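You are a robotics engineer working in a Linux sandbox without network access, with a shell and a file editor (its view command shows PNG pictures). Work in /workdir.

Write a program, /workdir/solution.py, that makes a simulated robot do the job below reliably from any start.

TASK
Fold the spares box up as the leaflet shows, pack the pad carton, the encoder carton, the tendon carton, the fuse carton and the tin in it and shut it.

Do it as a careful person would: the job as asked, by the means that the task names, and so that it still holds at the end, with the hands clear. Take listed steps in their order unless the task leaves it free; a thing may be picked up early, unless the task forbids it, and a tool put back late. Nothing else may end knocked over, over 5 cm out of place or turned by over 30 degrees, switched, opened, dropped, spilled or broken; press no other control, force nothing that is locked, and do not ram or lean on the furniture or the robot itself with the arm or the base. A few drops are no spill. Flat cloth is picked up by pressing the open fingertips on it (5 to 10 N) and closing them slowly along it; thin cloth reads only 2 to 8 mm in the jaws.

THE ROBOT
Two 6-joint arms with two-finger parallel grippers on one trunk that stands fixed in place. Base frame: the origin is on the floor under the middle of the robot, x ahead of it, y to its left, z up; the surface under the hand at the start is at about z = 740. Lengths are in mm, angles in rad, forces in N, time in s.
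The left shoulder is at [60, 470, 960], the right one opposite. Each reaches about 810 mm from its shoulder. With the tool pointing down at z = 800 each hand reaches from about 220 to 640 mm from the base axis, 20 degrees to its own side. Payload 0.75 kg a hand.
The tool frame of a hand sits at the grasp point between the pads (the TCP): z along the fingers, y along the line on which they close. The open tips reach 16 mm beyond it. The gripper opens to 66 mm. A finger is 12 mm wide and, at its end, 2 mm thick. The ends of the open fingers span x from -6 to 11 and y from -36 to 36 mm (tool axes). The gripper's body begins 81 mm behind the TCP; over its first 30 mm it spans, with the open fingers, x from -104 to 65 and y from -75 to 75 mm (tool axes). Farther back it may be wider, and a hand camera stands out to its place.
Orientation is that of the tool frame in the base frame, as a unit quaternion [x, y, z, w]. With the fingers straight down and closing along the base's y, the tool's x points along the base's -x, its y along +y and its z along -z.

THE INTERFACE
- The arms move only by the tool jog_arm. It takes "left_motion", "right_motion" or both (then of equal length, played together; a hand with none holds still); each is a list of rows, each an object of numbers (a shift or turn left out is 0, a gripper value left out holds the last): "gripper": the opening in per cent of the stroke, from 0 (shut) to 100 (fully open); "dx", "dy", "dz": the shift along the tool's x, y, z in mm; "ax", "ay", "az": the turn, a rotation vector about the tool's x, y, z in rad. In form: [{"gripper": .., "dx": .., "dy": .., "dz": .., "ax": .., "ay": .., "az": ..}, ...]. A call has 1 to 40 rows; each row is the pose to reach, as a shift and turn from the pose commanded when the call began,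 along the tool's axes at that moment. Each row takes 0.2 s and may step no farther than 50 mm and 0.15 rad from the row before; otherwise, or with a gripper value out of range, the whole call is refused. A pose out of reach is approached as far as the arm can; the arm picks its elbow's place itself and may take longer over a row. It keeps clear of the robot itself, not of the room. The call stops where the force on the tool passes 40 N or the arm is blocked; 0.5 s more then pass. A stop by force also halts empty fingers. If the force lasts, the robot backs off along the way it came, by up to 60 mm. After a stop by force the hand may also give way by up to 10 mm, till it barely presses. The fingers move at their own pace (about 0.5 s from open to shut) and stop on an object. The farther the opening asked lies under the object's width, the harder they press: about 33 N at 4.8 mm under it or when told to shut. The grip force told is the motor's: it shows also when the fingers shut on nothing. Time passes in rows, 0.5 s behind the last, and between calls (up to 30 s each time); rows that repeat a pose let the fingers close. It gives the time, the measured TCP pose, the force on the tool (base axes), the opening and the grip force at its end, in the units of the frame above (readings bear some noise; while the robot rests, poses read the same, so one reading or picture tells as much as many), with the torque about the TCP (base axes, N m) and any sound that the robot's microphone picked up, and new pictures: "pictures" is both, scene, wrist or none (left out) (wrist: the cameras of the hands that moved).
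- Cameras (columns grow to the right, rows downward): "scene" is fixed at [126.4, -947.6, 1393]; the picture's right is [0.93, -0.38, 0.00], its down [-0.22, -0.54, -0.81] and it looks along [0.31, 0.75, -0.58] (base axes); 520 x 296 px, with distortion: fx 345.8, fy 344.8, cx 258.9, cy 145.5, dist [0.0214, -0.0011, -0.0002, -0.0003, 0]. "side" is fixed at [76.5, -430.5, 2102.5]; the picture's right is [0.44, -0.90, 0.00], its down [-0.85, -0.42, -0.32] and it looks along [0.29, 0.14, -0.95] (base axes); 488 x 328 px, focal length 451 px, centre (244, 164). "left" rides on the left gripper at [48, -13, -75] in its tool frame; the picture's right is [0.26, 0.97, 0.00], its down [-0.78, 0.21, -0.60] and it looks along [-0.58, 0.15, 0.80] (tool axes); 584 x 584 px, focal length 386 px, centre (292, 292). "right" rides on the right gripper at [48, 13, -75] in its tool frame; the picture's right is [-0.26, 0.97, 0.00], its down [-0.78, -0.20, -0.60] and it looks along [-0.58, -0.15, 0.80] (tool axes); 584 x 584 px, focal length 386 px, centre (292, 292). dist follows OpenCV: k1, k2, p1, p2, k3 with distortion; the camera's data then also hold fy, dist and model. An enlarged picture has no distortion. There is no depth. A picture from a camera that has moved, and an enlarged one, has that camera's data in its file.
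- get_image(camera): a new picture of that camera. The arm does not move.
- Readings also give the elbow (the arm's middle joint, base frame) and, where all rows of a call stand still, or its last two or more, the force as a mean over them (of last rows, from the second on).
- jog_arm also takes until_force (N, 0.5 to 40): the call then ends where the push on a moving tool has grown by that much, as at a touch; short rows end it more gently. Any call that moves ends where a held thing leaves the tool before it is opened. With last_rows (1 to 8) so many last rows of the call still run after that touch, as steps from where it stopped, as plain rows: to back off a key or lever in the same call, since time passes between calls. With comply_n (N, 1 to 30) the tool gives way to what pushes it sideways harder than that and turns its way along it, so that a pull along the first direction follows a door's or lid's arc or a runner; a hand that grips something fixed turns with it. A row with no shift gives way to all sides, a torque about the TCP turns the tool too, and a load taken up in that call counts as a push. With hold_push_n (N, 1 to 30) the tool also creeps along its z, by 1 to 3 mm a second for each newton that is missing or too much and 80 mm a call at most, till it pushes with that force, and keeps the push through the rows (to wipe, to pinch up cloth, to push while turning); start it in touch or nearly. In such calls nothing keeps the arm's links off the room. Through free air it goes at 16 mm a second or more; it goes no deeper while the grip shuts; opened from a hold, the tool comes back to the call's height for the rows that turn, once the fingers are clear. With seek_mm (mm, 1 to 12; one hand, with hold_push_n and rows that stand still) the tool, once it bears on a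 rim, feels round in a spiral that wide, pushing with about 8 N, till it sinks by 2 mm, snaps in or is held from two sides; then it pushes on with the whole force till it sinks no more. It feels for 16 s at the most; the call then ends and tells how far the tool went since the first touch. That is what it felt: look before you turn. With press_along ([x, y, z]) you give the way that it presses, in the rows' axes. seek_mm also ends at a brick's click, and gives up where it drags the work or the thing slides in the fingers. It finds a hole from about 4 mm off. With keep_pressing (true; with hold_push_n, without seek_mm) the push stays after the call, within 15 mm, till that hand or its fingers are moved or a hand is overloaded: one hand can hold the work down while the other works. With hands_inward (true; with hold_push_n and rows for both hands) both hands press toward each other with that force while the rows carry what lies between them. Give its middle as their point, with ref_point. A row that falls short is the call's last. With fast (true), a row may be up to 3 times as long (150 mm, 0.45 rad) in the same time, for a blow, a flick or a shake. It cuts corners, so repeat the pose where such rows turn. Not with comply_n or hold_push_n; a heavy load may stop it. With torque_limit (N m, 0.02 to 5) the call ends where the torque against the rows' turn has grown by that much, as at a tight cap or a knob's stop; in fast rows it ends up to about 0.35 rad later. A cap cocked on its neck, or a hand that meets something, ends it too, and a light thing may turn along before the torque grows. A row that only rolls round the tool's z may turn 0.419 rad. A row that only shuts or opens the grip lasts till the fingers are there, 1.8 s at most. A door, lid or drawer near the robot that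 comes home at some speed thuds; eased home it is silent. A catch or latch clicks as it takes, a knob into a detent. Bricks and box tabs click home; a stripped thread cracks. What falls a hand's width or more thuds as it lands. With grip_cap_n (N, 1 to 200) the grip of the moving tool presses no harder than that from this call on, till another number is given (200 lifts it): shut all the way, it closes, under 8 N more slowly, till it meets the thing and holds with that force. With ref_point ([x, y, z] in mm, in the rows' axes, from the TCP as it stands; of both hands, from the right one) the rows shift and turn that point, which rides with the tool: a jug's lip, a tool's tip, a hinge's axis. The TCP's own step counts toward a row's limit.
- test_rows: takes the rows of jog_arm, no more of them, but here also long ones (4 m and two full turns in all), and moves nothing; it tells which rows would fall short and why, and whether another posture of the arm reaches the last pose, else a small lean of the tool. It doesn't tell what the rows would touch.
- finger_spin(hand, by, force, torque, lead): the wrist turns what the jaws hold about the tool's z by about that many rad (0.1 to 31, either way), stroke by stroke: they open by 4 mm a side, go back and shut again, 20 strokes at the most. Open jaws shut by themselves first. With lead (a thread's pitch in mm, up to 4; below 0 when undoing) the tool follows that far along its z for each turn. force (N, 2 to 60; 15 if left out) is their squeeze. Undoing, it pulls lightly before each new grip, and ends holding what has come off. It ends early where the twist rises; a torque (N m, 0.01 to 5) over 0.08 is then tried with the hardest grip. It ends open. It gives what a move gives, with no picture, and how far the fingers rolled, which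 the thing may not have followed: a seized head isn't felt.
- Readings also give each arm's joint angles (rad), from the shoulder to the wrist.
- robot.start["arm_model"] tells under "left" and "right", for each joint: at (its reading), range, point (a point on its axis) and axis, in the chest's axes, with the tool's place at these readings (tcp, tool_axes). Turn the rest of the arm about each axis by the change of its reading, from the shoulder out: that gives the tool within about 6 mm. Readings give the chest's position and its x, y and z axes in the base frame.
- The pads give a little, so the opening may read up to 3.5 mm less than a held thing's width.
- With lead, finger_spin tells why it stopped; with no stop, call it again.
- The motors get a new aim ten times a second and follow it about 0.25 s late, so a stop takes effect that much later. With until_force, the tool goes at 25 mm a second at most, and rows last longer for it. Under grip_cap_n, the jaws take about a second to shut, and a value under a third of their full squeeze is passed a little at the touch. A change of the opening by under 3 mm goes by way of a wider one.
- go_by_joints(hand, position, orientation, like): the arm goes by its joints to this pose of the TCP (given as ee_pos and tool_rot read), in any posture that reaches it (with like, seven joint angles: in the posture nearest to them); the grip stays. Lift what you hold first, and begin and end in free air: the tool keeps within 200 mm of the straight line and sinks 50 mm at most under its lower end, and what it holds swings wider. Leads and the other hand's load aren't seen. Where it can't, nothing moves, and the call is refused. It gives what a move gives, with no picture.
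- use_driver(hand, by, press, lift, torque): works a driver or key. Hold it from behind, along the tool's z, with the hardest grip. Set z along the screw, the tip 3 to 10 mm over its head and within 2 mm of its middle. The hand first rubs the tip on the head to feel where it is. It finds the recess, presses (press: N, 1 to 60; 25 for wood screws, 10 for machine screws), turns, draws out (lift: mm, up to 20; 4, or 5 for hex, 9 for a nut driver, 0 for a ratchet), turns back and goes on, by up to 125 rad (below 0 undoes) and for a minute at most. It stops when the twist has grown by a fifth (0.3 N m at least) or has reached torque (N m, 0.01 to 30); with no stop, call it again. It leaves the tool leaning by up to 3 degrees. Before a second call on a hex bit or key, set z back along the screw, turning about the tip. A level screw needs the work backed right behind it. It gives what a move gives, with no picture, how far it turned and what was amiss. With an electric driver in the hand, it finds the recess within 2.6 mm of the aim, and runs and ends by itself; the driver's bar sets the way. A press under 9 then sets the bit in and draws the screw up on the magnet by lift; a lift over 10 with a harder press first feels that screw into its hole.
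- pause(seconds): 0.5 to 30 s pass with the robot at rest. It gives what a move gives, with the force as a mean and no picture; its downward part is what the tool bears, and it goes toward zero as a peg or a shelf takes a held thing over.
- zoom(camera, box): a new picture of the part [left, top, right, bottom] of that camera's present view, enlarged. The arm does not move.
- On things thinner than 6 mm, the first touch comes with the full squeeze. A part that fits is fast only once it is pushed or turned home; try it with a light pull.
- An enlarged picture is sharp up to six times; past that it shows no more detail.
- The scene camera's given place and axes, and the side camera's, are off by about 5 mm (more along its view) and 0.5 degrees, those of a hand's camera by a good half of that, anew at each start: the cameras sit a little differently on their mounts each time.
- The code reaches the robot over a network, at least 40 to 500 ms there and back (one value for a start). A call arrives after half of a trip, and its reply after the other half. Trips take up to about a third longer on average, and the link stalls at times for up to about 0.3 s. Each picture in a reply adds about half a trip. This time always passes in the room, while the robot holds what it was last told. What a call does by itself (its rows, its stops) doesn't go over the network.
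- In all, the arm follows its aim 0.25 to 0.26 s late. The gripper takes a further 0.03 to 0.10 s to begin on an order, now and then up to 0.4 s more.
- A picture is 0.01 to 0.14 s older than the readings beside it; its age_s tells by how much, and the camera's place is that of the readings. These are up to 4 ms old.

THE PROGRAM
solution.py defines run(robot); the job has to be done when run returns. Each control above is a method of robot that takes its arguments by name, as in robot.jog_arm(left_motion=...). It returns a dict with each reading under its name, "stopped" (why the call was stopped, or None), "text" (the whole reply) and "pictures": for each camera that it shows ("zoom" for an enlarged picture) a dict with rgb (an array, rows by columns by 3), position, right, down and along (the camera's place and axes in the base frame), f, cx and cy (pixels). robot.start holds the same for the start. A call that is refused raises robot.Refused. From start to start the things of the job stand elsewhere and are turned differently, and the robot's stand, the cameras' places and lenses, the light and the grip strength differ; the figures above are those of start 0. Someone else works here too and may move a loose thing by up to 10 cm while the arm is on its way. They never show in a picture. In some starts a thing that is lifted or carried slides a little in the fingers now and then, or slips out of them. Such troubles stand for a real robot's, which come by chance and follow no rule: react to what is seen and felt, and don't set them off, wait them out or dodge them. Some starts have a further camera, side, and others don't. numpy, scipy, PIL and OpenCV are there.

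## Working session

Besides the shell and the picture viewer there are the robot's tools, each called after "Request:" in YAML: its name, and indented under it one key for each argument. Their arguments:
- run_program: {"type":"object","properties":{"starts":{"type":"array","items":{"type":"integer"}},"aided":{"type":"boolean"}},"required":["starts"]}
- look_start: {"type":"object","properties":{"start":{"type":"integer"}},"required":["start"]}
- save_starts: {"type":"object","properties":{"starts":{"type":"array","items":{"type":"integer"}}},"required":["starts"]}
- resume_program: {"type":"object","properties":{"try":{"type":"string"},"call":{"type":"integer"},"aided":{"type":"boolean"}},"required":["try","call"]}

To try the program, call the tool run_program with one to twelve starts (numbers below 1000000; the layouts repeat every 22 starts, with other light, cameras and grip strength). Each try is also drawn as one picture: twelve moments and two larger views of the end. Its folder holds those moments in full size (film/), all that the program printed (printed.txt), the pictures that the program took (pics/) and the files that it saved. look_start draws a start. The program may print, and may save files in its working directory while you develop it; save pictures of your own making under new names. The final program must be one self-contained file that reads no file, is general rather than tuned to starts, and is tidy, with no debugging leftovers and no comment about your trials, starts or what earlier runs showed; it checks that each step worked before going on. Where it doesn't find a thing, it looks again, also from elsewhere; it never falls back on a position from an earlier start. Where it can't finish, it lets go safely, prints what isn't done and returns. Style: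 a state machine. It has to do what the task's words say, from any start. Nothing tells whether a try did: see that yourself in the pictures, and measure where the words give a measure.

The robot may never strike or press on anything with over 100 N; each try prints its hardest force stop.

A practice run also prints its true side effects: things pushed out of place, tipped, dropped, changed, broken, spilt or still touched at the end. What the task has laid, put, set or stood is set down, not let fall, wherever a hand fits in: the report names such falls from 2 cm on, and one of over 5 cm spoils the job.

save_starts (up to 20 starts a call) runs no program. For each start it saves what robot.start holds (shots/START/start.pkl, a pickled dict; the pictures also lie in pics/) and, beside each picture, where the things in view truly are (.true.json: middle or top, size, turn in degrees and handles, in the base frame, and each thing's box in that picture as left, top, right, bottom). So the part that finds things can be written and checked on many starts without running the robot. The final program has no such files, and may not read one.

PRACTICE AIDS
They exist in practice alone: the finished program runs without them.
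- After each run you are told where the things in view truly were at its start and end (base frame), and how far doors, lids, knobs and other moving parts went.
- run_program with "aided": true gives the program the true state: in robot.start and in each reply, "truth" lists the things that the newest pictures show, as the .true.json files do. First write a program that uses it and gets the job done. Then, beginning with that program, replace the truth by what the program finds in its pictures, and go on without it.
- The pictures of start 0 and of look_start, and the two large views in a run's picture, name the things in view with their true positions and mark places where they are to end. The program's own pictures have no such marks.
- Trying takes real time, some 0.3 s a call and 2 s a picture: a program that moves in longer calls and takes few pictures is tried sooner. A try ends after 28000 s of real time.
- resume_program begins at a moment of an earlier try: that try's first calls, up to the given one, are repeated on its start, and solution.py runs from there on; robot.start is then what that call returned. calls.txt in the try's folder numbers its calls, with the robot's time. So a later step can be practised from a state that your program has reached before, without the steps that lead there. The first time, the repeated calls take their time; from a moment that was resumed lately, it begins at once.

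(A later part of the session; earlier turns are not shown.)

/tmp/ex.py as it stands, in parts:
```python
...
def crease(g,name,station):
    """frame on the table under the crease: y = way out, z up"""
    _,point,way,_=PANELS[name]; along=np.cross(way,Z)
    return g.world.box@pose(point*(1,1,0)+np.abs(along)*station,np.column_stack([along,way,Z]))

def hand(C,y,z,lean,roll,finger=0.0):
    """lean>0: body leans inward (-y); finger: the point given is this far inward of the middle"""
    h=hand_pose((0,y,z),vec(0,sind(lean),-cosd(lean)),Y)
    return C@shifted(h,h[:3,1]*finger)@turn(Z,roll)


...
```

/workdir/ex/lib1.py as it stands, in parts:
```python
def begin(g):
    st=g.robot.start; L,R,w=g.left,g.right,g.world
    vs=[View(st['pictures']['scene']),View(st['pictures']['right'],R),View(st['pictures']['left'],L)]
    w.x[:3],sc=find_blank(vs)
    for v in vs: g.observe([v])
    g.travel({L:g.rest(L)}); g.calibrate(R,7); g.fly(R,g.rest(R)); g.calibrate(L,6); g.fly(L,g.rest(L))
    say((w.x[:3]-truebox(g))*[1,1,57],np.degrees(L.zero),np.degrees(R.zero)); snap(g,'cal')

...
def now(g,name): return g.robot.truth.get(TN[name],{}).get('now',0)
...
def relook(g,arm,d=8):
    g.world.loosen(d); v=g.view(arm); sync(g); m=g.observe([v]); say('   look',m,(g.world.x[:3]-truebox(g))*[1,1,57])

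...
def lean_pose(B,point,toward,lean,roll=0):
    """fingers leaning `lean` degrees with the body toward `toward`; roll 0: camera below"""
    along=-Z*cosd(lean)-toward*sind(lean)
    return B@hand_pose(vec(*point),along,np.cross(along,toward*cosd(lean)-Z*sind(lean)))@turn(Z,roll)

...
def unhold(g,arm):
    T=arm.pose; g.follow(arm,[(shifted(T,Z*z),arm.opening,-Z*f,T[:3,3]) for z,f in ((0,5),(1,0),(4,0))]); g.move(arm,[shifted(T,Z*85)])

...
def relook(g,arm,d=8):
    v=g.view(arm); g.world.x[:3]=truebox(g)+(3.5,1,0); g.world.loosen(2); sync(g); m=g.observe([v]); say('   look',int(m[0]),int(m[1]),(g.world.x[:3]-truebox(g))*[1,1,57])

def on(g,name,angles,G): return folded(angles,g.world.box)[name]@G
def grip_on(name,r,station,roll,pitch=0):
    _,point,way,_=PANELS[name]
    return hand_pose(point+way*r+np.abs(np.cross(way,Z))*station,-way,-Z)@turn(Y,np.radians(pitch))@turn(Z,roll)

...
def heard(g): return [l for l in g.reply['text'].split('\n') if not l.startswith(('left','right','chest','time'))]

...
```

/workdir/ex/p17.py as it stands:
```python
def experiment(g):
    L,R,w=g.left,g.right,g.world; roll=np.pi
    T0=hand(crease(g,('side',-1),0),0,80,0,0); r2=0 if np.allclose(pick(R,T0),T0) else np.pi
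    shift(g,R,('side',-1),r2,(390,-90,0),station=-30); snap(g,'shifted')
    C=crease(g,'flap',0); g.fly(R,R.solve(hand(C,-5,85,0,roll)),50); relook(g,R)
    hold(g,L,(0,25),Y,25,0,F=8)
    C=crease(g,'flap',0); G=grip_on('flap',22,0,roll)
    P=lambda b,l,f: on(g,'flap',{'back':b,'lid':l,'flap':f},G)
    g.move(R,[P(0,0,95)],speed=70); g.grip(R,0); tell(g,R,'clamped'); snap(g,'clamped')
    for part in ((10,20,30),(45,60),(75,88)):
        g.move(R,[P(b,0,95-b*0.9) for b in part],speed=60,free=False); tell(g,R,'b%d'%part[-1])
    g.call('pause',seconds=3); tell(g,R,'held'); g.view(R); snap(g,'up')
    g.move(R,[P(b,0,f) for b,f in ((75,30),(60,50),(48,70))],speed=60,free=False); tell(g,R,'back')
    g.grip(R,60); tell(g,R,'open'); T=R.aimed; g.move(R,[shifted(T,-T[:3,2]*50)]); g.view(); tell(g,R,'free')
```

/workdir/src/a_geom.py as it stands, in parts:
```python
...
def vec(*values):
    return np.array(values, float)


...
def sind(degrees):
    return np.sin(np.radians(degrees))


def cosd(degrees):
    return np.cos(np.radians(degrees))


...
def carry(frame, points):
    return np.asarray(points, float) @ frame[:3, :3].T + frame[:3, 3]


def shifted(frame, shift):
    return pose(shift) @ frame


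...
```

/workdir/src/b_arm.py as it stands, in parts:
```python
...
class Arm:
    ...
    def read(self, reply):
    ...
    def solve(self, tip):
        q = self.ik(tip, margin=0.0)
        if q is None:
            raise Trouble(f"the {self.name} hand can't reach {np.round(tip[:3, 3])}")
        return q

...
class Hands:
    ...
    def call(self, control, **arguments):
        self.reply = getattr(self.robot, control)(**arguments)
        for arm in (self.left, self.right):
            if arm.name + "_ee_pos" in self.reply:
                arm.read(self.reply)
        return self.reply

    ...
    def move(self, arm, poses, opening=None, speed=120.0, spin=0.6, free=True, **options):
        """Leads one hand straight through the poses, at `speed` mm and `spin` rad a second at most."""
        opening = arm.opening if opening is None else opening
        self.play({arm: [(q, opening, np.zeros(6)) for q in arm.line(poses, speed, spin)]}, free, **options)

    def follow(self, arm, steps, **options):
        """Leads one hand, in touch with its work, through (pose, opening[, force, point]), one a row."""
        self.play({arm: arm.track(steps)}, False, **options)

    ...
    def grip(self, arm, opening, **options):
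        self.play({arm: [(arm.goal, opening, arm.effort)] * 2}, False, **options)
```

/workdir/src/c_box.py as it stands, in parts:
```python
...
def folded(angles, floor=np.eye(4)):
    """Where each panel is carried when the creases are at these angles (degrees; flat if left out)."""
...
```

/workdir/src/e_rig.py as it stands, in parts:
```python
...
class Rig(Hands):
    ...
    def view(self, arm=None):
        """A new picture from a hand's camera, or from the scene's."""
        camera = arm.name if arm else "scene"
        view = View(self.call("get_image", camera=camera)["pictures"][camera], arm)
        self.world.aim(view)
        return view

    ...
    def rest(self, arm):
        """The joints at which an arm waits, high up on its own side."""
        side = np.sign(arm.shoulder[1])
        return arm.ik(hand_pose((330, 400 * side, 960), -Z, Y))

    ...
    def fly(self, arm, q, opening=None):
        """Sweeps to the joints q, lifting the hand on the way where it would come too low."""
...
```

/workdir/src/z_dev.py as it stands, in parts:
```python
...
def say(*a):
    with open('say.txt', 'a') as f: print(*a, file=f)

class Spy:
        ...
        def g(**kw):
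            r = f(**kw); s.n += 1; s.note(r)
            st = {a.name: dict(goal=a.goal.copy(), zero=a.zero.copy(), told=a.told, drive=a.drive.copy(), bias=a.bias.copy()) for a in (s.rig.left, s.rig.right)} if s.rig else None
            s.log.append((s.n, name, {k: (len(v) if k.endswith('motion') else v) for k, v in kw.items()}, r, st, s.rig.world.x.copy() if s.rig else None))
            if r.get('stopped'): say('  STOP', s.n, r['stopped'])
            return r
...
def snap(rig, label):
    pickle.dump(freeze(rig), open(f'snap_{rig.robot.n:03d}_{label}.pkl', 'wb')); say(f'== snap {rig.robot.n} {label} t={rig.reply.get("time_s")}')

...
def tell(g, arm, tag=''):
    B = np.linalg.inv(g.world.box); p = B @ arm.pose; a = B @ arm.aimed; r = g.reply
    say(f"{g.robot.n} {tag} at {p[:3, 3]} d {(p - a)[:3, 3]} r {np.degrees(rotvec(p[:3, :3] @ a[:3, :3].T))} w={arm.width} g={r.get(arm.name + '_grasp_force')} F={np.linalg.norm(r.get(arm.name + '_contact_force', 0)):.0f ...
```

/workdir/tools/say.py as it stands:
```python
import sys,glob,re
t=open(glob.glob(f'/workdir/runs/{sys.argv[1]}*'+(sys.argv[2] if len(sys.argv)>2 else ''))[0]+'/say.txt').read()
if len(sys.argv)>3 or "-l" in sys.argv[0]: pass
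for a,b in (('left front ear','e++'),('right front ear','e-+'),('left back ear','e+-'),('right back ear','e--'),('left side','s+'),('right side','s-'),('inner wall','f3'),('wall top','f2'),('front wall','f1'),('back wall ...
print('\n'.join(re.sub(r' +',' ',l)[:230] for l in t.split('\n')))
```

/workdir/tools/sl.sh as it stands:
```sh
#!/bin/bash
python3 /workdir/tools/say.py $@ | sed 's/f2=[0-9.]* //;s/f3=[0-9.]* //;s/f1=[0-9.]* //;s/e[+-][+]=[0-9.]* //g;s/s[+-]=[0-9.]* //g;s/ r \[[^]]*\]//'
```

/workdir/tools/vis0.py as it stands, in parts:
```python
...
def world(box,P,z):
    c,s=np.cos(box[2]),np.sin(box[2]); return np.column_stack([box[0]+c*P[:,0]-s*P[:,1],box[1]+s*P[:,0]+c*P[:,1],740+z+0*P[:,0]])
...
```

```bash
cd /workdir; python3 - <<'E'
import pickle
log=pickle.load(open('runs/054_start14/log.pkl','rb')); print(log[-1][3]['text'][:900])
E
python3 - <<'E'
s=open('/workdir/ex/p17.py').read()
s=s.replace("    T0=hand(crease(g,('side',-1)","    g.fly(L,g.rest(L))\n    T0=hand(crease(g,('side',-1)")
open('/workdir/ex/p17.py','w').write(s)
E
./b ex/p17.py 053 446
```

```text
time_s: 790.6
left_ee_pos: [415.4, 62.0, 859.1]
left_tool_rot: [-0.013, 0.999, 0.022, 0.027]
left_contact_force: [3.4, -4.8, 0.6]
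left_ft_torque: [0.31, 0.15, -0.02]
left_grip_width: 30.5
left_grasp_force: 0.0
left_joint angles: [0.88, 0.768, 0.0, 1.059, -0.072, 1.318, 0.923]
left_elbow: [218.5, 277.5, 1135.8]
right_ee_pos: [408.6, -123.2, 831.0]
right_tool_rot: [-0.548, 0.836, -0.031, -0.011]
right_contact_force: [10.5, 10.1, -3.2]
right_ft_torque: [-0.17, 0.19, -0.03]
right_grip_width: 50.4
right_grasp_force: 0.0
right_joint angles: [0.805, 0.653, 0.0, 1.374, -0.059, 1.154, -0.333]
right_elbow: [216.2, -302.7, 1161.0]
right joints allow a turn about the tool's z of: [3.316, -2.618]
chest position: [-0.2, 0.1, 960.1]
chest axes: [[1.0, 0.0001, 0.0], [-0.0001, 1.0, 0.0], [0.0, 0.0, 1.0]]
stops so far: 4, the hardest at 46 N
stopped in row 12 (right hand): the arm was blocked (hand on the
1094 lines
```

Request:
resume_program:
  try: "053_start14"
  call: 446
  aided: true

```text
start 14: the program ran to its end; ended at 835 s after 26 calls; force stops 1, the hardest at 46 N; side effects: spares box is still touched; picture: runs/055_start14/film.png
truly, at the start (base frame, mm): spares box middle [352.0, -164.0, 741.0], turned -176.0 degrees; pad carton middle [352.0, 107.0, 749.0], turned 105.0 degrees; spares box inside top [352.0, -166.0, 743.0], turned -176.0 degrees; encoder carton middle [333.0, 206.0, 750.0], turned 29.0 degrees; tendon carton middle [562.0, 183.0, 749.0], turned -138.0 degrees; fuse carton middle [433.0, 133.0, 749.0], turned 119.0 degrees; tin middle [636.0, 120.0, 749.0], turned 178.0 degrees; spares box right side middle [245.0, -172.0, 741.0], turned to -0.0 degrees (shut 90.0, open 0.0); spares box front wall middle [343.0, -52.0, 741.0], turned to -0.0 degrees (shut 90.0, open 0.0); spares box right front ear middle [237.0, -60.0, 741.0], turned to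 -0.0 degrees (shut 90.0, open 0.0); spares box wall top middle [341.0, -23.0, 741.0], turned to -0.0 degrees (shut 90.0, open 0.0); spares box back wall middle [361.0, -276.0, 741.0], turned to -0.0 degrees (shut 90.0, open 0.0); spares box left side middle [459.0, -155.0, 741.0], turned to -0.0 degrees (shut 90.0, open 0.0); spares box inner wall middle [339.0, 5.0, 741.0], turned to -0.0 degrees (shut 90.0, open 0.0); spares box right back ear middle [254.0, -284.0, 741.0], turned to 0.0 degrees (shut 90.0, open 0.0); spares box left front ear middle [450.0, -43.0, 741.0], turned to -0.0 degrees (shut 90.0, open 0.0)
truly, at the end (base frame, mm): spares box middle [389.0, -88.0, 741.0], turned -179.0 degrees; pad carton middle [437.0, 203.0, 749.0], turned 105.0 degrees; spares box inside top [389.0, -90.0, 743.0], turned -179.0 degrees; encoder carton middle [333.0, 206.0, 750.0], turned 29.0 degrees; tendon carton middle [562.0, 183.0, 749.0], turned -138.0 degrees; fuse carton middle [433.0, 133.0, 749.0], turned 119.0 degrees; tin middle [636.0, 120.0, 749.0], turned 178.0 degrees; spares box inner wall middle [388.0, -8.0, 769.0], turned to 100.6 degrees (shut 90.0, open 0.0); spares box front wall middle [388.0, -1.0, 767.0], turned to 89.6 degrees (shut 90.0, open 0.0); spares box wall top middle [388.0, -4.0, 793.0], turned to 78.4 degrees (shut 90.0, open 0.0); spares box left side middle [471.0, -87.0, 767.0], turned to 88.7 degrees (shut 90.0, open 0.0); spares box right side middle [307.0, -89.0, 767.0], turned to 89.4 degrees (shut 90.0, open 0.0); spares box left back ear middle [443.0, -173.0, 768.0], turned to 85.6 degrees (shut 90.0, open 0.0); spares box lid flap middle [392.0, -356.0, 874.0], turned to 60.8 degrees (shut 90.0, open 0.0); spares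 box right back ear middle [337.0, -174.0, 767.0], turned to 85.9 degrees (shut 90.0, open 0.0); spares box back wall middle [390.0, -196.0, 755.0], turned to 31.9 degrees (shut 90.0, open 0.0)
truly, parts that move: spares box right side turns from 90 (shut) to 0 (open) degrees: -0 at the start, -0 to 89.7 on the way, 89.4 at the end; spares box front wall turns from 90 (shut) to 0 (open) degrees: -0 at the start, -0 to 89.6 on the way, 89.6 at the end; spares box right front ear turns from 90 (shut) to 0 (open) degrees: -0 at the start, -0 to 89.6 on the way, 89.6 at the end; spares box wall top turns from 90 (shut) to 0 (open) degrees: -0 at the start, -0 to 78.5 on the way, 78.4 at the end; spares box back wall turns from 90 (shut) to 0 (open) degrees: -0 at the start, -0.2 to 82.2 on the way, 31.9 at the end; spares box left side turns from 90 (shut) to 0 (open) degrees: -0 at the start, -0 to 88.7 on the way, 88.7 at the end; spares box inner wall turns from 90 (shut) to 0 (open) degrees: -0 at the start, -0 to 100.6 on the way, 100.6 at the end; spares box right back ear turns from 90 (shut) to 0 (open) degrees: 0 at the start, 0 to 85.9 on the way, 85.9 at the end
```

```bash
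cd /workdir; tools/sl.sh 055
```

```text
 look 91 109 [ 3. 0.7 -0.1]
451 got at [-79.2 -30.7 15.1] d [ 2.2 -0.7 1.1] w=2.0 g=31.1 F=14 | e--=83.9 e+-=83.6 | box [408,-17,743] -175.0 tilt 1
453 moved at [-80.2 -31.4 14.6] d [ 1.2 -1.4 -0.4] w=2.0 g=30.4 F=10 | e--=83.9 e+-=83.6 | box [388,-88,742] -180.0 tilt 1
 look 119 128 [3.3 1.2 0.4]
== snap 456 shifted t=None
 look 55 63 [6.6 2.3 0.2]
461 hold at [-0.6 26.5 3.6] d [-0.6 1.5 -1. ] w=0.0 g=21.7 F=18 | flap=101.7 e+-=83.6 e--=83.9 | box [388,-88,741] -180.0
463 clamped at [ -0.2 -300. 22.4] d [-0.2 -0.6 -0.7] w=1.9 g=31.0 F=6 | flap=94.6 w+=92.9 w-=88.7 | box [388,-88,741] -180.0
== snap 463 clamped t=817.1
464 b30 at [ 0.5 -268.1 129.8] d [ 0.5 1.4 -0.5] w=1.9 g=31.3 F=10 | flap=64.7 lid=11.6 w+=92.9 w-=88.7 | box [389,-88,741] -179.0
465 b60 at [ -0.8 -188.3 207.2] d [-0.8 1.5 -1.5] w=1.9 g=31.1 F=13 | flap=38.2 lid=11.0 w+=92.9 e+-=86.3 | box [389,-88,741] -179.0
466 b88 at [ -2. -88.5 234.7] d [-2. 0.4 -2.4] w=1.9 g=30.6 F=17 | flap=13.6 lid=8.9 bk=81.3 e+-=88.9 | box [389,-88,741] -179.0
467 held at [ -1.9 -87.9 234.7] d [-1.9 1. -2.4] w=1.9 g=30.8 F=16 | flap=13.5 lid=8.1 bk=82.2 e+-=89.0 | box [389,-88,741] -179.0
== snap 468 up t=None
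469 back at [ -0.4 -219.3 180.1] d [-0.4 0.7 -0.1] w=1.9 g=30.4 F=4 | flap=68.5 lid=2.8 w+=92.9 w-=88.7 | box [389,-88,741] -179.0
470 open at [ -0.3 -219.9 178.8] d [-0.3 0.1 -1.4] w=59.8 g=0.0 F=3 | flap=60.8 w+=92.9 e+-=85.6 | box [389,-88,741] -179.0
472 free at [ -0.4 -195.9 221.9] d [-0.4 0.5 -2.4] w=59.8 g=None F=0 | e+-=85.6 flap=60.8 e--=85.9 bk=31.9 | box [389,-88,741] -179.0
== snap 472 end t=None
```

```bash
cd /workdir
cat >> ex/lib1.py <<'E'

def over2(g,arm,name,W,station,roll,phi,top,back=0,a=48,r=22,F=5,hold=3):
    C=crease(g,name,station)
    def S(t,o,f=F,z=0,b=0,bk=0):
        p=carry(C,(0,-a,2.5)); up=folded({'back':bk},g.world.box)['back']@np.linalg.inv(g.world.box)
        return (shifted(hand(C,-a,2.5+z+2*max(0,sind(t)),t,roll,o/2),carry(up,p)-p),o,-Z*(f+b),carry(C,(0,-a+o*cosd(t)*b/(f+b+1e-6),2.5)))
    def state(f,t):
        d=vec(cosd(f),sind(f)); n=vec(sind(f),-cosd(f)); root=vec(a,-1.25-2*sind(t))+1.25*n; c=vec(cosd(t),sind(t)); up=vec(-sind(t),cosd(t))
        edge=root+W*d; k=-(root@up)/(d@up) if d@up>0.05 else W
        return max(edge@c-0.087*max(0,edge@up),(root+np.clip(k,0,W)*d)@c) if f<140 else np.hypot(*(root+r*d))
    def tilt(f):
        p=vec(a+r*cosd(f)+1.25*sind(f),-1+r*sind(f)-1.25*cosd(f)+np.interp(f,[160,175],[0,1.5])); return np.degrees(np.arctan2(p[1],p[0]))
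    t0=max([t for t in np.arange(0,tilt(100),1.) if state(phi,t)<61]+[0])
    g.fly(arm,arm.solve(S(t0,66,z=80,bk=back)[0]),66); relook(g,arm,3); C=crease(g,name,station)
    g.move(arm,[S(t0,66,z=55,bk=back)[0],S(t0,66,z=8,bk=back)[0]]+[S(t0,66,z=8,bk=b)[0] for b in np.linspace(back,0,4)[1:]],speed=70)
    g.follow(arm,[S(t0,66,z=z,f=f) for z,f in ((6,0),(3,0),(1,0),(0,F/2),(0,F))]); tell(g,arm,'down t0=%.0f need %.0f'%(t0,state(phi,t0)))
    fs=np.linspace(phi,top,14); ts=[t0+(tilt(f)-t0)*min(1,i/7) for i,f in enumerate(fs)]
    steps=[S(t0,62.5)]+[S(t,state(f,t),f=F*np.interp(f,[130,160],[1,0.2]),b=max(0,-cosd(f))*3) for f,t in zip(fs,ts)]
    g.follow(arm,steps[:8]); tell(g,arm,'%.0f'%fs[6]); g.follow(arm,steps[8:]+steps[-1:]*int(hold*5)); tell(g,arm,'%.0f t=%.0f o=%.0f'%(top,ts[-1],steps[-1][1]))
    g.follow(arm,[S(t,state(f,t)+1) for f,t in zip(fs[::-2],ts[::-2])]+[S(t0,66)]+[S(t0,66,z=z,f=f) for z,f in ((0,F/2),(1,0),(4,0),(8,0))])
    g.move(arm,[S(t0,66,z=8,bk=b)[0] for b in np.linspace(0,back,4)[1:]]+[S(t0,66,z=80,bk=back)[0]]); tell(g,arm,'up')
    return now(g,name)

def shut(g,back,d=40,lean=50):
    L,R,w=g.left,g.right,g.world
    def P(b,l,dist,off,lean):
        p=carry(folded({'back':b,'lid':l})['lid'],(0,-137.5-dist,-off)); return lean_pose(w.box,p,-Y,lean,np.pi)
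    def K(b,gap=0):
        T=P(b,0,163.8,0,lean); return shifted(T,T[:3,2]*20-T[:3,0]*(12+gap))
    g.fly(R,R.solve(shifted(K(back,15),vec(0,-30,50))),0); g.move(R,[K(back,15)]); tell(g,R,'under')
    for part in np.array_split(np.linspace(back,88,9),3): g.move(R,[K(b) for b in part],speed=70,free=False); tell(g,R,'b%d'%part[-1])
    g.move(R,[P(88,0,120,8,lean),P(90,0,d,5,lean)],speed=70,free=False); tell(g,R,'low'); g.view(); snap(g,'low')
    unhold(g,L); T=lean_pose(w.box,(0,95,35),Y,30,0); g.move(L,[shifted(T,vec(0,15,50)),shifted(T,vec(0,8,0)),T],speed=60); tell(g,L,'stop'); snap(g,'stop')
    for part in ((10,20,30),(40,50,60),(66,72,78),(82,86)):
        g.move(R,[P(90,l,d,3,lean-l*0.4) for l in part],speed=25,spin=0.3,free=False); tell(g,R,'l%d'%part[-1]); say(heard(g))
    g.view(); snap(g,'nearly')
    g.move(R,[P(90,87,130,2,15)],speed=50,free=False); tell(g,R,'front'); say(heard(g))
    T=P(90,90,130,1,15); g.follow(R,[(T,0,-Z*f,T[:3,3]) for f in (1,3,5)+(5,)*15]); tell(g,R,'pressed'); say(heard(g)); snap(g,'pressed')
    unhold(g,R); g.view(); tell(g,R,'free'); say(heard(g)); g.call('pause',seconds=5); tell(g,R,'later')
E
cat > ex/p18.py <<'E'
def experiment(g):
    L,R,w=g.left,g.right,g.world; roll=np.pi
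    G=grip_on('flap',22,0,roll); P=lambda b,l,f: on(g,'flap',{'back':b,'lid':l,'flap':f},G)
    g.move(R,[shifted(P(32,0,61),Z*60),P(32,0,61)],speed=90); g.grip(R,0); tell(g,R,'clamped')
    g.move(R,[P(20,0,75),P(8,0,88),P(0,0,100),P(0,0,115),P(0,0,130)],speed=60,free=False); g.call('pause',seconds=3); tell(g,R,'130')
    g.move(R,[P(0,0,100),P(10,0,80),P(30,0,75)],speed=60,free=False); g.grip(R,50); g.move(R,[shifted(R.aimed,Z*50)]); tell(g,R,'free'); snap(g,'stood')
    over2(g,R,'flap',43,0,roll,now(g,'flap'),173,back=32,hold=5); g.view(); snap(g,'flap')
    shut(g,32)
E
./b ex/p18.py 055 472
```

```text
1126 lines
```

Request:
resume_program:
  try: "055_start14"
  call: 472
  aided: true

```text
start 14: the program ran to its end; ended at 908 s after 35 calls; force stops 2, the hardest at 46 N; side effects: spares box front is still touched; picture: runs/056_start14/film.png
truly, at the start (base frame, mm): spares box middle [352.0, -164.0, 741.0], turned -176.0 degrees; pad carton middle [352.0, 107.0, 749.0], turned 105.0 degrees; spares box inside top [352.0, -166.0, 743.0], turned -176.0 degrees; encoder carton middle [333.0, 206.0, 750.0], turned 29.0 degrees; tendon carton middle [562.0, 183.0, 749.0], turned -138.0 degrees; fuse carton middle [433.0, 133.0, 749.0], turned 119.0 degrees; tin middle [636.0, 120.0, 749.0], turned 178.0 degrees; spares box right side middle [245.0, -172.0, 741.0], turned to -0.0 degrees (shut 90.0, open 0.0); spares box front wall middle [343.0, -52.0, 741.0], turned to -0.0 degrees (shut 90.0, open 0.0); spares box right front ear middle [237.0, -60.0, 741.0], turned to -0.0 degrees (shut 90.0, open 0.0); spares box wall top middle [341.0, -23.0, 741.0], turned to -0.0 degrees (shut 90.0, open 0.0); spares box back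 wall middle [361.0, -276.0, 741.0], turned to -0.0 degrees (shut 90.0, open 0.0); spares box left side middle [459.0, -155.0, 741.0], turned to -0.0 degrees (shut 90.0, open 0.0); spares box inner wall middle [339.0, 5.0, 741.0], turned to -0.0 degrees (shut 90.0, open 0.0); spares box right back ear middle [254.0, -284.0, 741.0], turned to 0.0 degrees (shut 90.0, open 0.0); spares box left front ear middle [450.0, -43.0, 741.0], turned to -0.0 degrees (shut 90.0, open 0.0)
truly, at the end (base frame, mm): spares box middle [389.0, -89.0, 743.0], turned -179.0 degrees; pad carton middle [437.0, 203.0, 749.0], turned 105.0 degrees; spares box inside top [389.0, -91.0, 745.0], turned -179.0 degrees; encoder carton middle [333.0, 206.0, 750.0], turned 29.0 degrees; tendon carton middle [562.0, 183.0, 749.0], turned -138.0 degrees; fuse carton middle [433.0, 133.0, 749.0], turned 119.0 degrees; tin middle [636.0, 120.0, 749.0], turned 178.0 degrees; spares box wall top middle [387.0, -7.0, 797.0], turned to 78.3 degrees (shut 90.0, open 0.0); spares box front wall middle [387.0, -3.0, 771.0], turned to 89.6 degrees (shut 90.0, open 0.0); spares box inner wall middle [387.0, -10.0, 772.0], turned to 100.7 degrees (shut 90.0, open 0.0); spares box right side middle [307.0, -91.0, 769.0], turned to 89.4 degrees (shut 90.0, open 0.0); spares box left side middle [471.0, -88.0, 769.0], turned to 88.6 degrees (shut 90.0, open 0.0); spares box right back ear middle [337.0, -176.0, 767.0], turned to 85.9 degrees (shut 90.0, open 0.0); spares box left back ear middle [444.0, -174.0, 768.0], turned to 85.5 degrees (shut 90.0, open 0.0); spares box back wall middle [391.0, -202.0, 742.0], turned to 2.5 degrees (shut 90.0, open 0.0); spares box lid middle [393.0, -309.0, 743.0], turned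 to -1.3 degrees (shut 90.0, open 0.0)
truly, parts that move: spares box right side turns from 90 (shut) to 0 (open) degrees: -0 at the start, -0 to 89.7 on the way, 89.4 at the end; spares box front wall turns from 90 (shut) to 0 (open) degrees: -0 at the start, -0 to 89.6 on the way, 89.6 at the end; spares box right front ear turns from 90 (shut) to 0 (open) degrees: -0 at the start, -0 to -0 on the way, -0 at the end; spares box wall top turns from 90 (shut) to 0 (open) degrees: -0 at the start, -0 to 78.5 on the way, 78.3 at the end; spares box back wall turns from 90 (shut) to 0 (open) degrees: -0 at the start, -0.2 to 82.2 on the way, 2.5 at the end; spares box left side turns from 90 (shut) to 0 (open) degrees: -0 at the start, -0 to 88.7 on the way, 88.6 at the end; spares box inner wall turns from 90 (shut) to 0 (open) degrees: -0 at the start, -0 to 100.7 on the way, 100.7 at the end; spares box right back ear turns from 90 (shut) to 0 (open) degrees: 0 at the start, 0 to 85.9 on the way, 85.9 at the end
```

```bash
cd /workdir; tools/sl.sh 056
```

```text
474 clamped at [ -2.3 -268.6 134. ] d [-2.3 -1. -3. ] w=2.0 g=31.0 F=4 | flap=61.3 lid=-0.6 w+=92.9 w-=88.7 | box [389,-88,741] -179.0
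476 130 at [ -0.3 -288.9 17.6] d [-0.3 -1.8 -0.5] w=2.0 g=31.1 F=10 | flap=130.4 lid=-2.4 w+=92.9 w-=88.7 | box [389,-88,741] -179.0
479 free at [ -1.7 -265. 183.7] d [-1.7 1.8 3.9] w=49.9 g=0.1 F=6 | e+-=85.6 e--=85.9 bk=8.5 flap=61.3 | box [389,-88,741] -179.0
== snap 479 stood t=852.5
 look 83 89 [ 5.5 2.7 -0.1]
483 down t0=0 need 67 at [ -3.3 -289.8 4.3] d [-3.3 -3.5 1.8] w=65.5 g=0.8 F=28 | w+=92.9 w-=88.7 | box [389,-88,741] -179.0
484 113 at [ -3.9 -276.8 12.7] d [-3.9 -2.8 1. ] w=43.7 g=0.2 F=18 | flap=30.0 w+=92.9 w-=88.7 | box [389,-88,741] -179.0
485 173 t=9 o=26 at [ -3.3 -269.9 6.6] d [-3.3 -3.5 1.7] w=25.1 g=0.0 F=22 | flap=30.0 w+=92.9 w-=88.6 | box [389,-88,741] -179.0
487 up at [ -2.2 -258.3 171.9] d [-2.2 2. 1.3] w=66.0 g=0.0 F=7 | e+-=85.6 e--=85.9 bk=0.8 w+=92.9 | box [389,-88,741] -179.0
== snap 488 flap t=None
490 under at [ -1. -271.6 79. ] d [-1. -0.2 -1.3] w=0.0 g=24.0 F=4 | flap=29.3 lid=-1.0 w-=88.6 w+=92.8 | box [389,-88,741] -179.0
491 b46 at [ 0.3 -230.9 135. ] d [ 0.3 -1.8 2.3] w=0.0 g=24.2 F=7 | e+-=85.6 e--=85.9 lid=-1.0 w+=92.8 | box [389,-88,741] -179.0
492 b67 at [ 1.8 -163.1 178.6] d [1.8 1. 2.3] w=0.0 g=24.3 F=7 | e+-=85.6 e--=85.9 bk=0.8 w+=92.8 | box [389,-88,741] -179.0
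493 b88 at [ 0.7 -87.7 191. ] d [ 0.7 0.1 -2.7] w=0.0 g=24.0 F=9 | e+-=85.6 e--=85.9 bk=0.8 w+=92.8 | box [389,-88,741] -179.0
494 low at [ -0.2 -93.7 88.5] d [-0.2 -0.7 -3.5] w=0.0 g=23.5 F=4 | e+-=85.6 e--=85.9 bk=0.8 lid=-1.0 | box [389,-88,741] -179.0
== snap 495 low t=None
498 stop at [-2.4 95.1 33.2] d [-2.4 0.1 -1.8] w=0.0 g=22.6 F=14 | e+-=85.5 e--=85.9 bk=1.3 lid=-1.2 | box [388,-86,741] -179.0
== snap 498 stop t=892.7
499 l30 at [ 2.9 -70.7 91.5] d [ 2.9 -0.3 2.7] w=0.0 g=24.6 F=8 | e+-=85.5 e--=85.9 bk=1.3 lid=-1.2 | box [388,-86,741] -179.0
['stops so far: 3, the hardest at 46 N']
500 l60 at [ 1.5 -53.2 76.4] d [1.5 1. 0.6] w=0.0 g=24.0 F=10 | e+-=85.5 e--=85.9 bk=1.3 lid=-1.2 | box [388,-86,741] -179.0
['stops so far: 3, the hardest at 46 N']
501 l78 at [ 0.6 -47.6 66.8] d [0.6 0.9 2.3] w=0.0 g=24.5 F=10 | e+-=85.5 e--=85.9 bk=1.3 lid=-1.2 | box [388,-86,741] -179.0
['stops so far: 3, the hardest at 46 N']
502 l86 at [ 0.9 -45.8 60.2] d [0.9 1.3 1.1] w=0.0 g=24.5 F=11 | e+-=85.5 e--=85.9 bk=1.3 lid=-1.2 | box [388,-86,741] -179.0
['stops so far: 3, the hardest at 46 N']
== snap 503 nearly t=None
504 front at [-1.2 43.6 64.5] d [-1.2 0.6 2.4] w=0.0 g=23.9 F=14 | e+-=85.5 e--=85.9 bk=1.3 lid=-1.2 | box [388,-86,741] -179.0
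['stops so far: 3, the hardest at 46 N']
505 pressed at [-7. 36.5 44.6] d [-7. -6.8 -9.7] w=0.0 g=24.5 F=3 | e--=85.9 e+-=85.5 bk=1.3 lid=-1.2 | box [388,-86,741] -179.0
['stops so far: 3, the hardest at 46 N']
== snap 505 pressed t=905.2
 STOP 507 stopped in row 4 (right hand): the force on the tool passed its limit at 40 N (the readings are from after the stop) (hand on the other arm); the commanded pose is now the measured one
t
 unhold(g,R); g.view(); tell(g,R,'free'); say(heard(g)); g.call('pause',seconds=5); tell(g,R,'later')
 File "solution.py", line 984, in unhold
 T=arm.pose; g.follow(arm,[(shifted(T,Z*z),arm.opening,-Z*f,T[:3,3]) for z,f in ((0,5),(1,0),(4,0))]); g.move(arm,[shifted(T,Z*85)])
 File "solution.py", line 320, in move
 self.play({arm: [(q, opening, np.zeros(6)) for q in arm.line(poses, speed, spin)]}, free, **options)
 File "solution.py", line 303, in play
 raise Trouble(fault)
<run_path>.Trouble: stopped in row 4 (right hand): the force on the tool passed its limit at 40 N (the readings are from after the stop) (hand on the other arm); the commanded pose is now the measured one

== snap 507 end t=908.0
```

```bash
cd /workdir
python3 - <<'E'
s=open('ex/lib1.py').read()
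s=s.replace("    g.view(); snap(g,'nearly')\n","    g.view(); snap(g,'nearly'); g.move(L,[shifted(L.aimed,vec(0,30,20)),shifted(L.aimed,vec(0,130,90))]); tell(g,L,'away')\n")
open('ex/lib1.py','w').write(s)
E
cat > ex/p18.py <<'E'
def experiment(g):
    L,R,w=g.left,g.right,g.world; roll=np.pi
    G=grip_on('flap',22,0,roll); P=lambda b,l,f: on(g,'flap',{'back':b,'lid':l,'flap':f},G)
    g.move(R,[P(b,0,98-b*0.25) for b in (10,20,30,40,50,58)],speed=70,free=False); g.call('pause',seconds=2); tell(g,R,'held')
    g.move(R,[P(b,0,f) for b,f in ((45,92),(32,98),(22,100))],speed=70,free=False); g.grip(R,50); T=R.aimed; g.move(R,[shifted(T,-T[:3,2]*50)]); g.view(); tell(g,R,'free'); snap(g,'raised')
    b=now(g,'back')+now(g,'lid')*0.75; say(b)
    shut(g,b)
E
./b ex/p18.py 055 463
```

```text
1125 lines
```

Request:
resume_program:
  try: "055_start14"
  call: 463
  aided: true

```text
start 14: the program ran to its end; ended at 835 s after 8 calls; force stops 2, the hardest at 46 N; side effects: spares box is still touched; picture: runs/057_start14/film.png
truly, at the start (base frame, mm): spares box middle [352.0, -164.0, 741.0], turned -176.0 degrees; pad carton middle [352.0, 107.0, 749.0], turned 105.0 degrees; spares box inside top [352.0, -166.0, 743.0], turned -176.0 degrees; encoder carton middle [333.0, 206.0, 750.0], turned 29.0 degrees; tendon carton middle [562.0, 183.0, 749.0], turned -138.0 degrees; fuse carton middle [433.0, 133.0, 749.0], turned 119.0 degrees; tin middle [636.0, 120.0, 749.0], turned 178.0 degrees; spares box right side middle [245.0, -172.0, 741.0], turned to -0.0 degrees (shut 90.0, open 0.0); spares box front wall middle [343.0, -52.0, 741.0], turned to -0.0 degrees (shut 90.0, open 0.0); spares box right front ear middle [237.0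, -60.0, 741.0], turned to -0.0 degrees (shut 90.0, open 0.0); spares box wall top middle [341.0, -23.0, 741.0], turned to -0.0 degrees (shut 90.0, open 0.0); spares box back wall middle [361.0, -276.0, 741.0], turned to -0.0 degrees (shut 90.0, open 0.0); spares box left side middle [459.0, -155.0, 741.0], turned to -0.0 degrees (shut 90.0, open 0.0); spares box inner wall middle [339.0, 5.0, 741.0], turned to -0.0 degrees (shut 90.0, open 0.0); spares box right back ear middle [254.0, -284.0, 741.0], turned to 0.0 degrees (shut 90.0, open 0.0); spares box left front ear middle [450.0, -43.0, 741.0], turned to -0.0 degrees (shut 90.0, open 0.0)
truly, at the end (base frame, mm): spares box middle [389.0, -88.0, 741.0], turned -179.0 degrees; pad carton middle [437.0, 203.0, 749.0], turned 105.0 degrees; spares box inside top [389.0, -90.0, 743.0], turned -179.0 degrees; encoder carton middle [333.0, 206.0, 750.0], turned 29.0 degrees; tendon carton middle [562.0, 183.0, 749.0], turned -138.0 degrees; fuse carton middle [433.0, 133.0, 749.0], turned 119.0 degrees; tin middle [636.0, 120.0, 749.0], turned 178.0 degrees; spares box inner wall middle [388.0, -8.0, 769.0], turned to 100.6 degrees (shut 90.0, open 0.0); spares box front wall middle [388.0, -1.0, 767.0], turned to 89.6 degrees (shut 90.0, open 0.0); spares box wall top middle [388.0, -5.0, 793.0], turned to 78.4 degrees (shut 90.0, open 0.0); spares box left side middle [471.0, -87.0, 767.0], turned to 88.7 degrees (shut 90.0, open 0.0); spares box lid flap middle [392.0, -372.0, 819.0], turned to 99.0 degrees (shut 90.0, open 0.0); spares box right side middle [307.0, -89.0, 767.0], turned to 89.4 degrees (shut 90.0, open 0.0); spares box left back ear middle [444.0, -173.0, 768.0], turned to 85.6 degrees (shut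 90.0, open 0.0); spares box right back ear middle [337.0, -174.0, 767.0], turned to 85.9 degrees (shut 90.0, open 0.0); spares box lid middle [392.0, -302.0, 778.0], turned to -0.8 degrees (shut 90.0, open 0.0)
truly, parts that move: spares box right side turns from 90 (shut) to 0 (open) degrees: -0 at the start, -0 to 89.7 on the way, 89.4 at the end; spares box front wall turns from 90 (shut) to 0 (open) degrees: -0 at the start, -0 to 89.6 on the way, 89.6 at the end; spares box right front ear turns from 90 (shut) to 0 (open) degrees: -0 at the start, -0 to -0 on the way, -0 at the end; spares box wall top turns from 90 (shut) to 0 (open) degrees: -0 at the start, -0 to 78.5 on the way, 78.4 at the end; spares box back wall turns from 90 (shut) to 0 (open) degrees: -0 at the start, -0.2 to 0.1 on the way, -0.1 at the end; spares box left side turns from 90 (shut) to 0 (open) degrees: -0 at the start, -0 to 88.7 on the way, 88.7 at the end; spares box inner wall turns from 90 (shut) to 0 (open) degrees: -0 at the start, -0 to 100.6 on the way, 100.6 at the end; spares box right back ear turns from 90 (shut) to 0 (open) degrees: 0 at the start, 0 to 85.9 on the way, 85.9 at the end
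```

```bash
cd /workdir; tools/sl.sh 057 | grep -v "stops so far: [0-9], the hardest at 46 N'\]$"; tools/sl.sh 057 | grep heard
```

```text
465 held at [ -0.6 -182. 196.5] d [-0.6 1.2 -0.4] w=2.0 g=31.2 F=13 | flap=79.3 lid=12.6 w+=92.9 w-=88.7 | box [389,-88,741] -179.0
469 free at [ -0.3 -245.2 143.3] d [-0.3 2.4 0.6] w=49.9 g=None F=0 | flap=99.0 lid=-0.8 w+=92.9 e+-=85.6 | box [389,-88,741] -179.0
== snap 469 raised t=None
-0.6000000000000001
 STOP 471 stopped in row 3 (right hand): the force on the tool passed its limit at 40 N (the readings are from after the stop); the commanded pose is now the measured one
Traceback (most recent call last):
 File "solution.py", line 810, in run
 try: experiment(rig)
 File "solution.py", line 1123, in experiment
 shut(g,b)
 File "solution.py", line 1107, in shut
 g.fly(R,R.solve(shifted(K(back,15),vec(0,-30,50))),0); g.move(R,[K(back,15)]); tell(g,R,'under')
 File "solution.py", line 320, in move
 self.play({arm: [(q, opening, np.zeros(6)) for q in arm.line(poses, speed, spin)]}, free, **options)
 File "solution.py", line 303, in play
 raise Trouble(fault)
<run_path>.Trouble: stopped in row 3 (right hand): the force on the tool passed its limit at 40 N (the readings are from after the stop); the commanded pose is now the measured one

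== snap 471 end t=835.2
```

```bash
cd /workdir; python3 - <<'E'
s=open('ex/lib1.py').read()
s=s.replace("T=P(b,0,163.8,0,lean); return","T=P(b,0,163.8,0,np.interp(b,[15,40],[40,lean])); return")
open('ex/lib1.py','w').write(s)
E
cat > ex/p18.py <<'E'
def experiment(g):
    shut(g,16)
E
./b ex/p18.py 057 469
```

```text
1120 lines
```

Request:
resume_program:
  try: "057_start14"
  call: 469
  aided: true

```text
start 14: the program ran to its end; ended at 873 s after 22 calls; force stops 0; side effects: pad carton on the floor; encoder carton on the floor; fuse carton on the floor; picture: runs/058_start14/film.png
truly, at the start (base frame, mm): spares box middle [352.0, -164.0, 741.0], turned -176.0 degrees; pad carton middle [352.0, 107.0, 749.0], turned 105.0 degrees; spares box inside top [352.0, -166.0, 743.0], turned -176.0 degrees; encoder carton middle [333.0, 206.0, 750.0], turned 29.0 degrees; tendon carton middle [562.0, 183.0, 749.0], turned -138.0 degrees; fuse carton middle [433.0, 133.0, 749.0], turned 119.0 degrees; tin middle [636.0, 120.0, 749.0], turned 178.0 degrees; spares box right side middle [245.0, -172.0, 741.0], turned to -0.0 degrees (shut 90.0, open 0.0); spares box front wall middle [343.0, -52.0, 741.0], turned to -0.0 degrees (shut 90.0, open 0.0); spares box right front ear middle [237.0, -60.0, 741.0], turned to -0.0 degrees (shut 90.0, open 0.0); spares box wall top middle [341.0, -23.0, 741.0], turned to -0.0 degrees (shut 90.0, open 0.0); spares box back wall middle [361.0, -276.0, 741.0], turned to -0.0 degrees (shut 90.0, open 0.0); spares box left side middle [459.0, -155.0, 741.0], turned to -0.0 degrees (shut 90.0, open 0.0); spares box inner wall middle [339.0, 5.0, 741.0], turned to -0.0 degrees (shut 90.0, open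 0.0); spares box right back ear middle [254.0, -284.0, 741.0], turned to 0.0 degrees (shut 90.0, open 0.0); spares box left front ear middle [450.0, -43.0, 741.0], turned to -0.0 degrees (shut 90.0, open 0.0)
truly, at the end (base frame, mm): spares box middle [391.0, 213.0, 741.0], turned 179.0 degrees; pad carton middle [431.0, 537.0, 9.0], turned 89.0 degrees; spares box inside top [391.0, 211.0, 743.0], turned 179.0 degrees; encoder carton middle [334.0, 331.0, 10.0], turned -6.0 degrees; tendon carton middle [562.0, 183.0, 749.0], turned -138.0 degrees; fuse carton middle [427.0, 231.0, 9.0], turned 172.0 degrees; tin middle [636.0, 120.0, 749.0], turned 178.0 degrees; spares box lid flap middle [386.0, -35.0, 876.0], turned to 102.2 degrees (shut 90.0, open 0.0); spares box lid middle [387.0, 17.0, 816.0], turned to -0.1 degrees (shut 90.0, open 0.0); spares box left lid wing middle [463.0, 23.0, 834.0], turned to 92.8 degrees (shut 90.0, open 0.0); spares box right lid wing middle [309.0, 27.0, 834.0], turned to 88.7 degrees (shut 90.0, open 0.0); spares box left back ear middle [443.0, 126.0, 768.0], turned to 85.4 degrees (shut 90.0, open 0.0); spares box right back ear middle [336.0, 129.0, 767.0], turned to 85.8 degrees (shut 90.0, open 0.0); spares box back wall middle [389.0, 105.0, 756.0], turned to 34.3 degrees (shut 90.0, open 0.0); spares box left side middle [473.0, 211.0, 767.0], turned to 88.7 degrees (shut 90.0, open 0.0); spares box right side middle [309.0, 215.0, 767.0], turned to 89.4 degrees (shut 90.0, open 0.0)
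truly, parts that move: spares box right side turns from 90 (shut) to 0 (open) degrees: -0 at the start, -0 to 89.7 on the way, 89.4 at the end; spares box front wall turns from 90 (shut) to 0 (open) degrees: -0 at the start, -0 to 89.6 on the way, 89.6 at the end; spares box right front ear turns from 90 (shut) to 0 (open) degrees: -0 at the start, -0 to -0 on the way, -0 at the end; spares box wall top turns from 90 (shut) to 0 (open) degrees: -0 at the start, -0 to 78.4 on the way, 78.3 at the end; spares box back wall turns from 90 (shut) to 0 (open) degrees: -0 at the start, -0 to 85.3 on the way, 34.3 at the end; spares box left side turns from 90 (shut) to 0 (open) degrees: -0 at the start, -0 to 88.7 on the way, 88.7 at the end; spares box inner wall turns from 90 (shut) to 0 (open) degrees: -0 at the start, -0 to 100.7 on the way, 100.7 at the end; spares box right back ear turns from 90 (shut) to 0 (open) degrees: 0 at the start, 0 to 89.3 on the way, 85.8 at the end
```

```bash
cd /workdir; tools/sl.sh 058 | grep -v "^\['stops so far: [0-9], the hardest at 46 N'\]$"
```

```text
471 under at [ -2.4 -302. 24. ] d [-2.4 -1. -2.5] w=0.0 g=21.0 F=5 | flap=99.0 lid=-0.8 e+-=85.6 w-=88.7 | box [389,-88,741] -179.0
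472 b34 at [ -1.9 -260. 99.6] d [-1.9 -1.4 1.7] w=0.0 g=21.2 F=12 | flap=99.0 lid=3.3 w-=88.7 w+=92.9 | box [389,-88,741] -179.0
473 b61 at [ 1.8 -184.3 168.6] d [ 1.8 -0.1 2.3] w=0.0 g=22.0 F=8 | flap=99.0 lid=9.6 w+=92.9 w-=88.7 | box [389,-88,741] -179.0
474 b88 at [ -0.2 -89.7 194.3] d [-0.2 -1.9 0.7] w=0.0 g=21.2 F=9 | flap=99.0 lid=9.5 w+=92.9 w-=88.7 | box [389,-88,741] -179.0
475 low at [ 0.1 -95.5 91.9] d [ 0.1 -2.6 -0.2] w=0.0 g=22.0 F=6 | lid=6.7 bk=85.2 e+-=89.2 e--=89.3 | box [389,-88,741] -179.0
== snap 476 low t=None
479 stop at [-1.9 96.7 33.7] d [-1.9 1.7 -1.3] w=0.0 g=21.9 F=13 | lid=1.2 flap=99.0 w-=88.7 w+=92.9 e+-=85.7 | box [386,8,741] -179.0
== snap 479 stop t=850.2
480 l30 at [ 2.3 -69.4 91.5] d [2.3 1. 2.7] w=0.0 g=20.8 F=6 | lid=2.1 flap=99.0 w+=92.9 w-=88.7 e+-=86.3 | box [389,24,741] -179.0
481 l60 at [ 1.4 -53.4 76.4] d [1.4 0.7 0.7] w=0.0 g=21.7 F=10 | lid=1.5 bk=47.2 e--=86.4 e+-=85.7 flap=105.7 w+=92.9 w-=88.7 | box [394,69,741] 179.0
482 l78 at [ 2.4 -47.6 66.1] d [2.4 0.8 1.6] w=0.0 g=20.8 F=12 | bk=43.0 e--=86.0 lid=1.5 e+-=85.5 flap=113.9 w+=92.9 w-=88.7 | box [396,96,741] 179.0
483 l86 at [ 1.8 -46.9 60.1] d [1.8 0.2 1. ] w=0.0 g=20.5 F=11 | bk=41.5 e--=85.9 e+-=85.5 lid=1.3 flap=121.4 w+=92.9 w-=88.7 | box [395,104,741] 179.0
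== snap 484 nearly t=None
485 away at [ 0.3 226.9 124.1] d [-0.3 1.9 -0.9] w=0.0 g=22.2 F=13 | lid=1.3 flap=121.4 w+=92.9 w-=88.7 | box [395,104,741] 179.0
486 front at [ 2.4 43.2 63.8] d [2.4 0.2 1.7] w=0.0 g=21.7 F=14 | lid=1.4 flap=120.2 w+=92.9 w-=88.7 e--=85.9 e+-=85.4 bk=42.8 | box [392,190,741] -180.0
['heard: thud', 'stops so far: 3, the hardest at 46 N']
487 pressed at [-4.2 36.7 44.6] d [-4.2 -6.6 -9.7] w=0.0 g=20.5 F=3 | flap=119.3 w+=92.9 w-=88.7 e+-=85.4 e--=85.8 bk=34.8 | box [391,210,741] 179.0
['heard: thud, thud', 'stops so far: 3, the hardest at 46 N']
== snap 487 pressed t=865.0
490 free at [ -6.1 35.3 131.7] d [-1.9 -1.3 2.1] w=0.0 g=None F=0 | flap=102.2 w+=92.8 w-=88.7 e+-=85.4 e--=85.8 bk=34.4 | box [391,213,741] 179.0
['taken']
491 later at [ -5.8 36.2 134.3] d [-1.6 -0.5 4.7] w=0.0 g=21.1 F=8 | flap=102.2 w+=92.8 w-=88.7 e+-=85.4 e--=85.8 bk=34.3 | box [391,213,741] 179.0
== snap 491 end t=873.1
```

```bash
cd /workdir
python3 - <<'E'
s=open('ex/lib1.py').read()
a=s.index("    unhold(g,L); T=lean_pose(w.box,(0,95,35)"); b=s.index("    g.move(R,[P(90,87,130,2,15)]")
s=s[:a]+'''    for part in ((10,20,30),(38,46,54),(60,66,72),(76,80,84)):
        g.move(R,[P(90,l,d,3,lean-l*0.3) for l in part],speed=25,spin=0.3,free=False); g.view(); tell(g,R,'l%d'%part[-1]); say(heard(g))
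        if part[-1]==54:
            snap(g,'hooked'); g.grip(L,20); T=L.aimed; g.move(L,[shifted(T,-T[:3,2]*50),shifted(T,vec(0,130,70))]); tell(g,L,'away')
    snap(g,'nearly')
'''+s[b:]
s+='''
def clamp(g,arm,s=-1,v=68,lean=35,roll=np.pi):
    T=lean_pose(g.world.box,(81.4*s,v,33),Y,lean,roll)
    g.move(arm,[shifted(T,Z*60)],opening=30); g.move(arm,[T],speed=60); g.grip(arm,0); tell(g,arm,'clamp')
'''
open('ex/lib1.py','w').write(s)
E
cat > ex/p18.py <<'E'
def experiment(g):
    unhold(g,g.left); clamp(g,g.left,roll=0); snap(g,'clamp')
    shut(g,16)
E
./b ex/p18.py 057 469
```

```text
1126 lines
```

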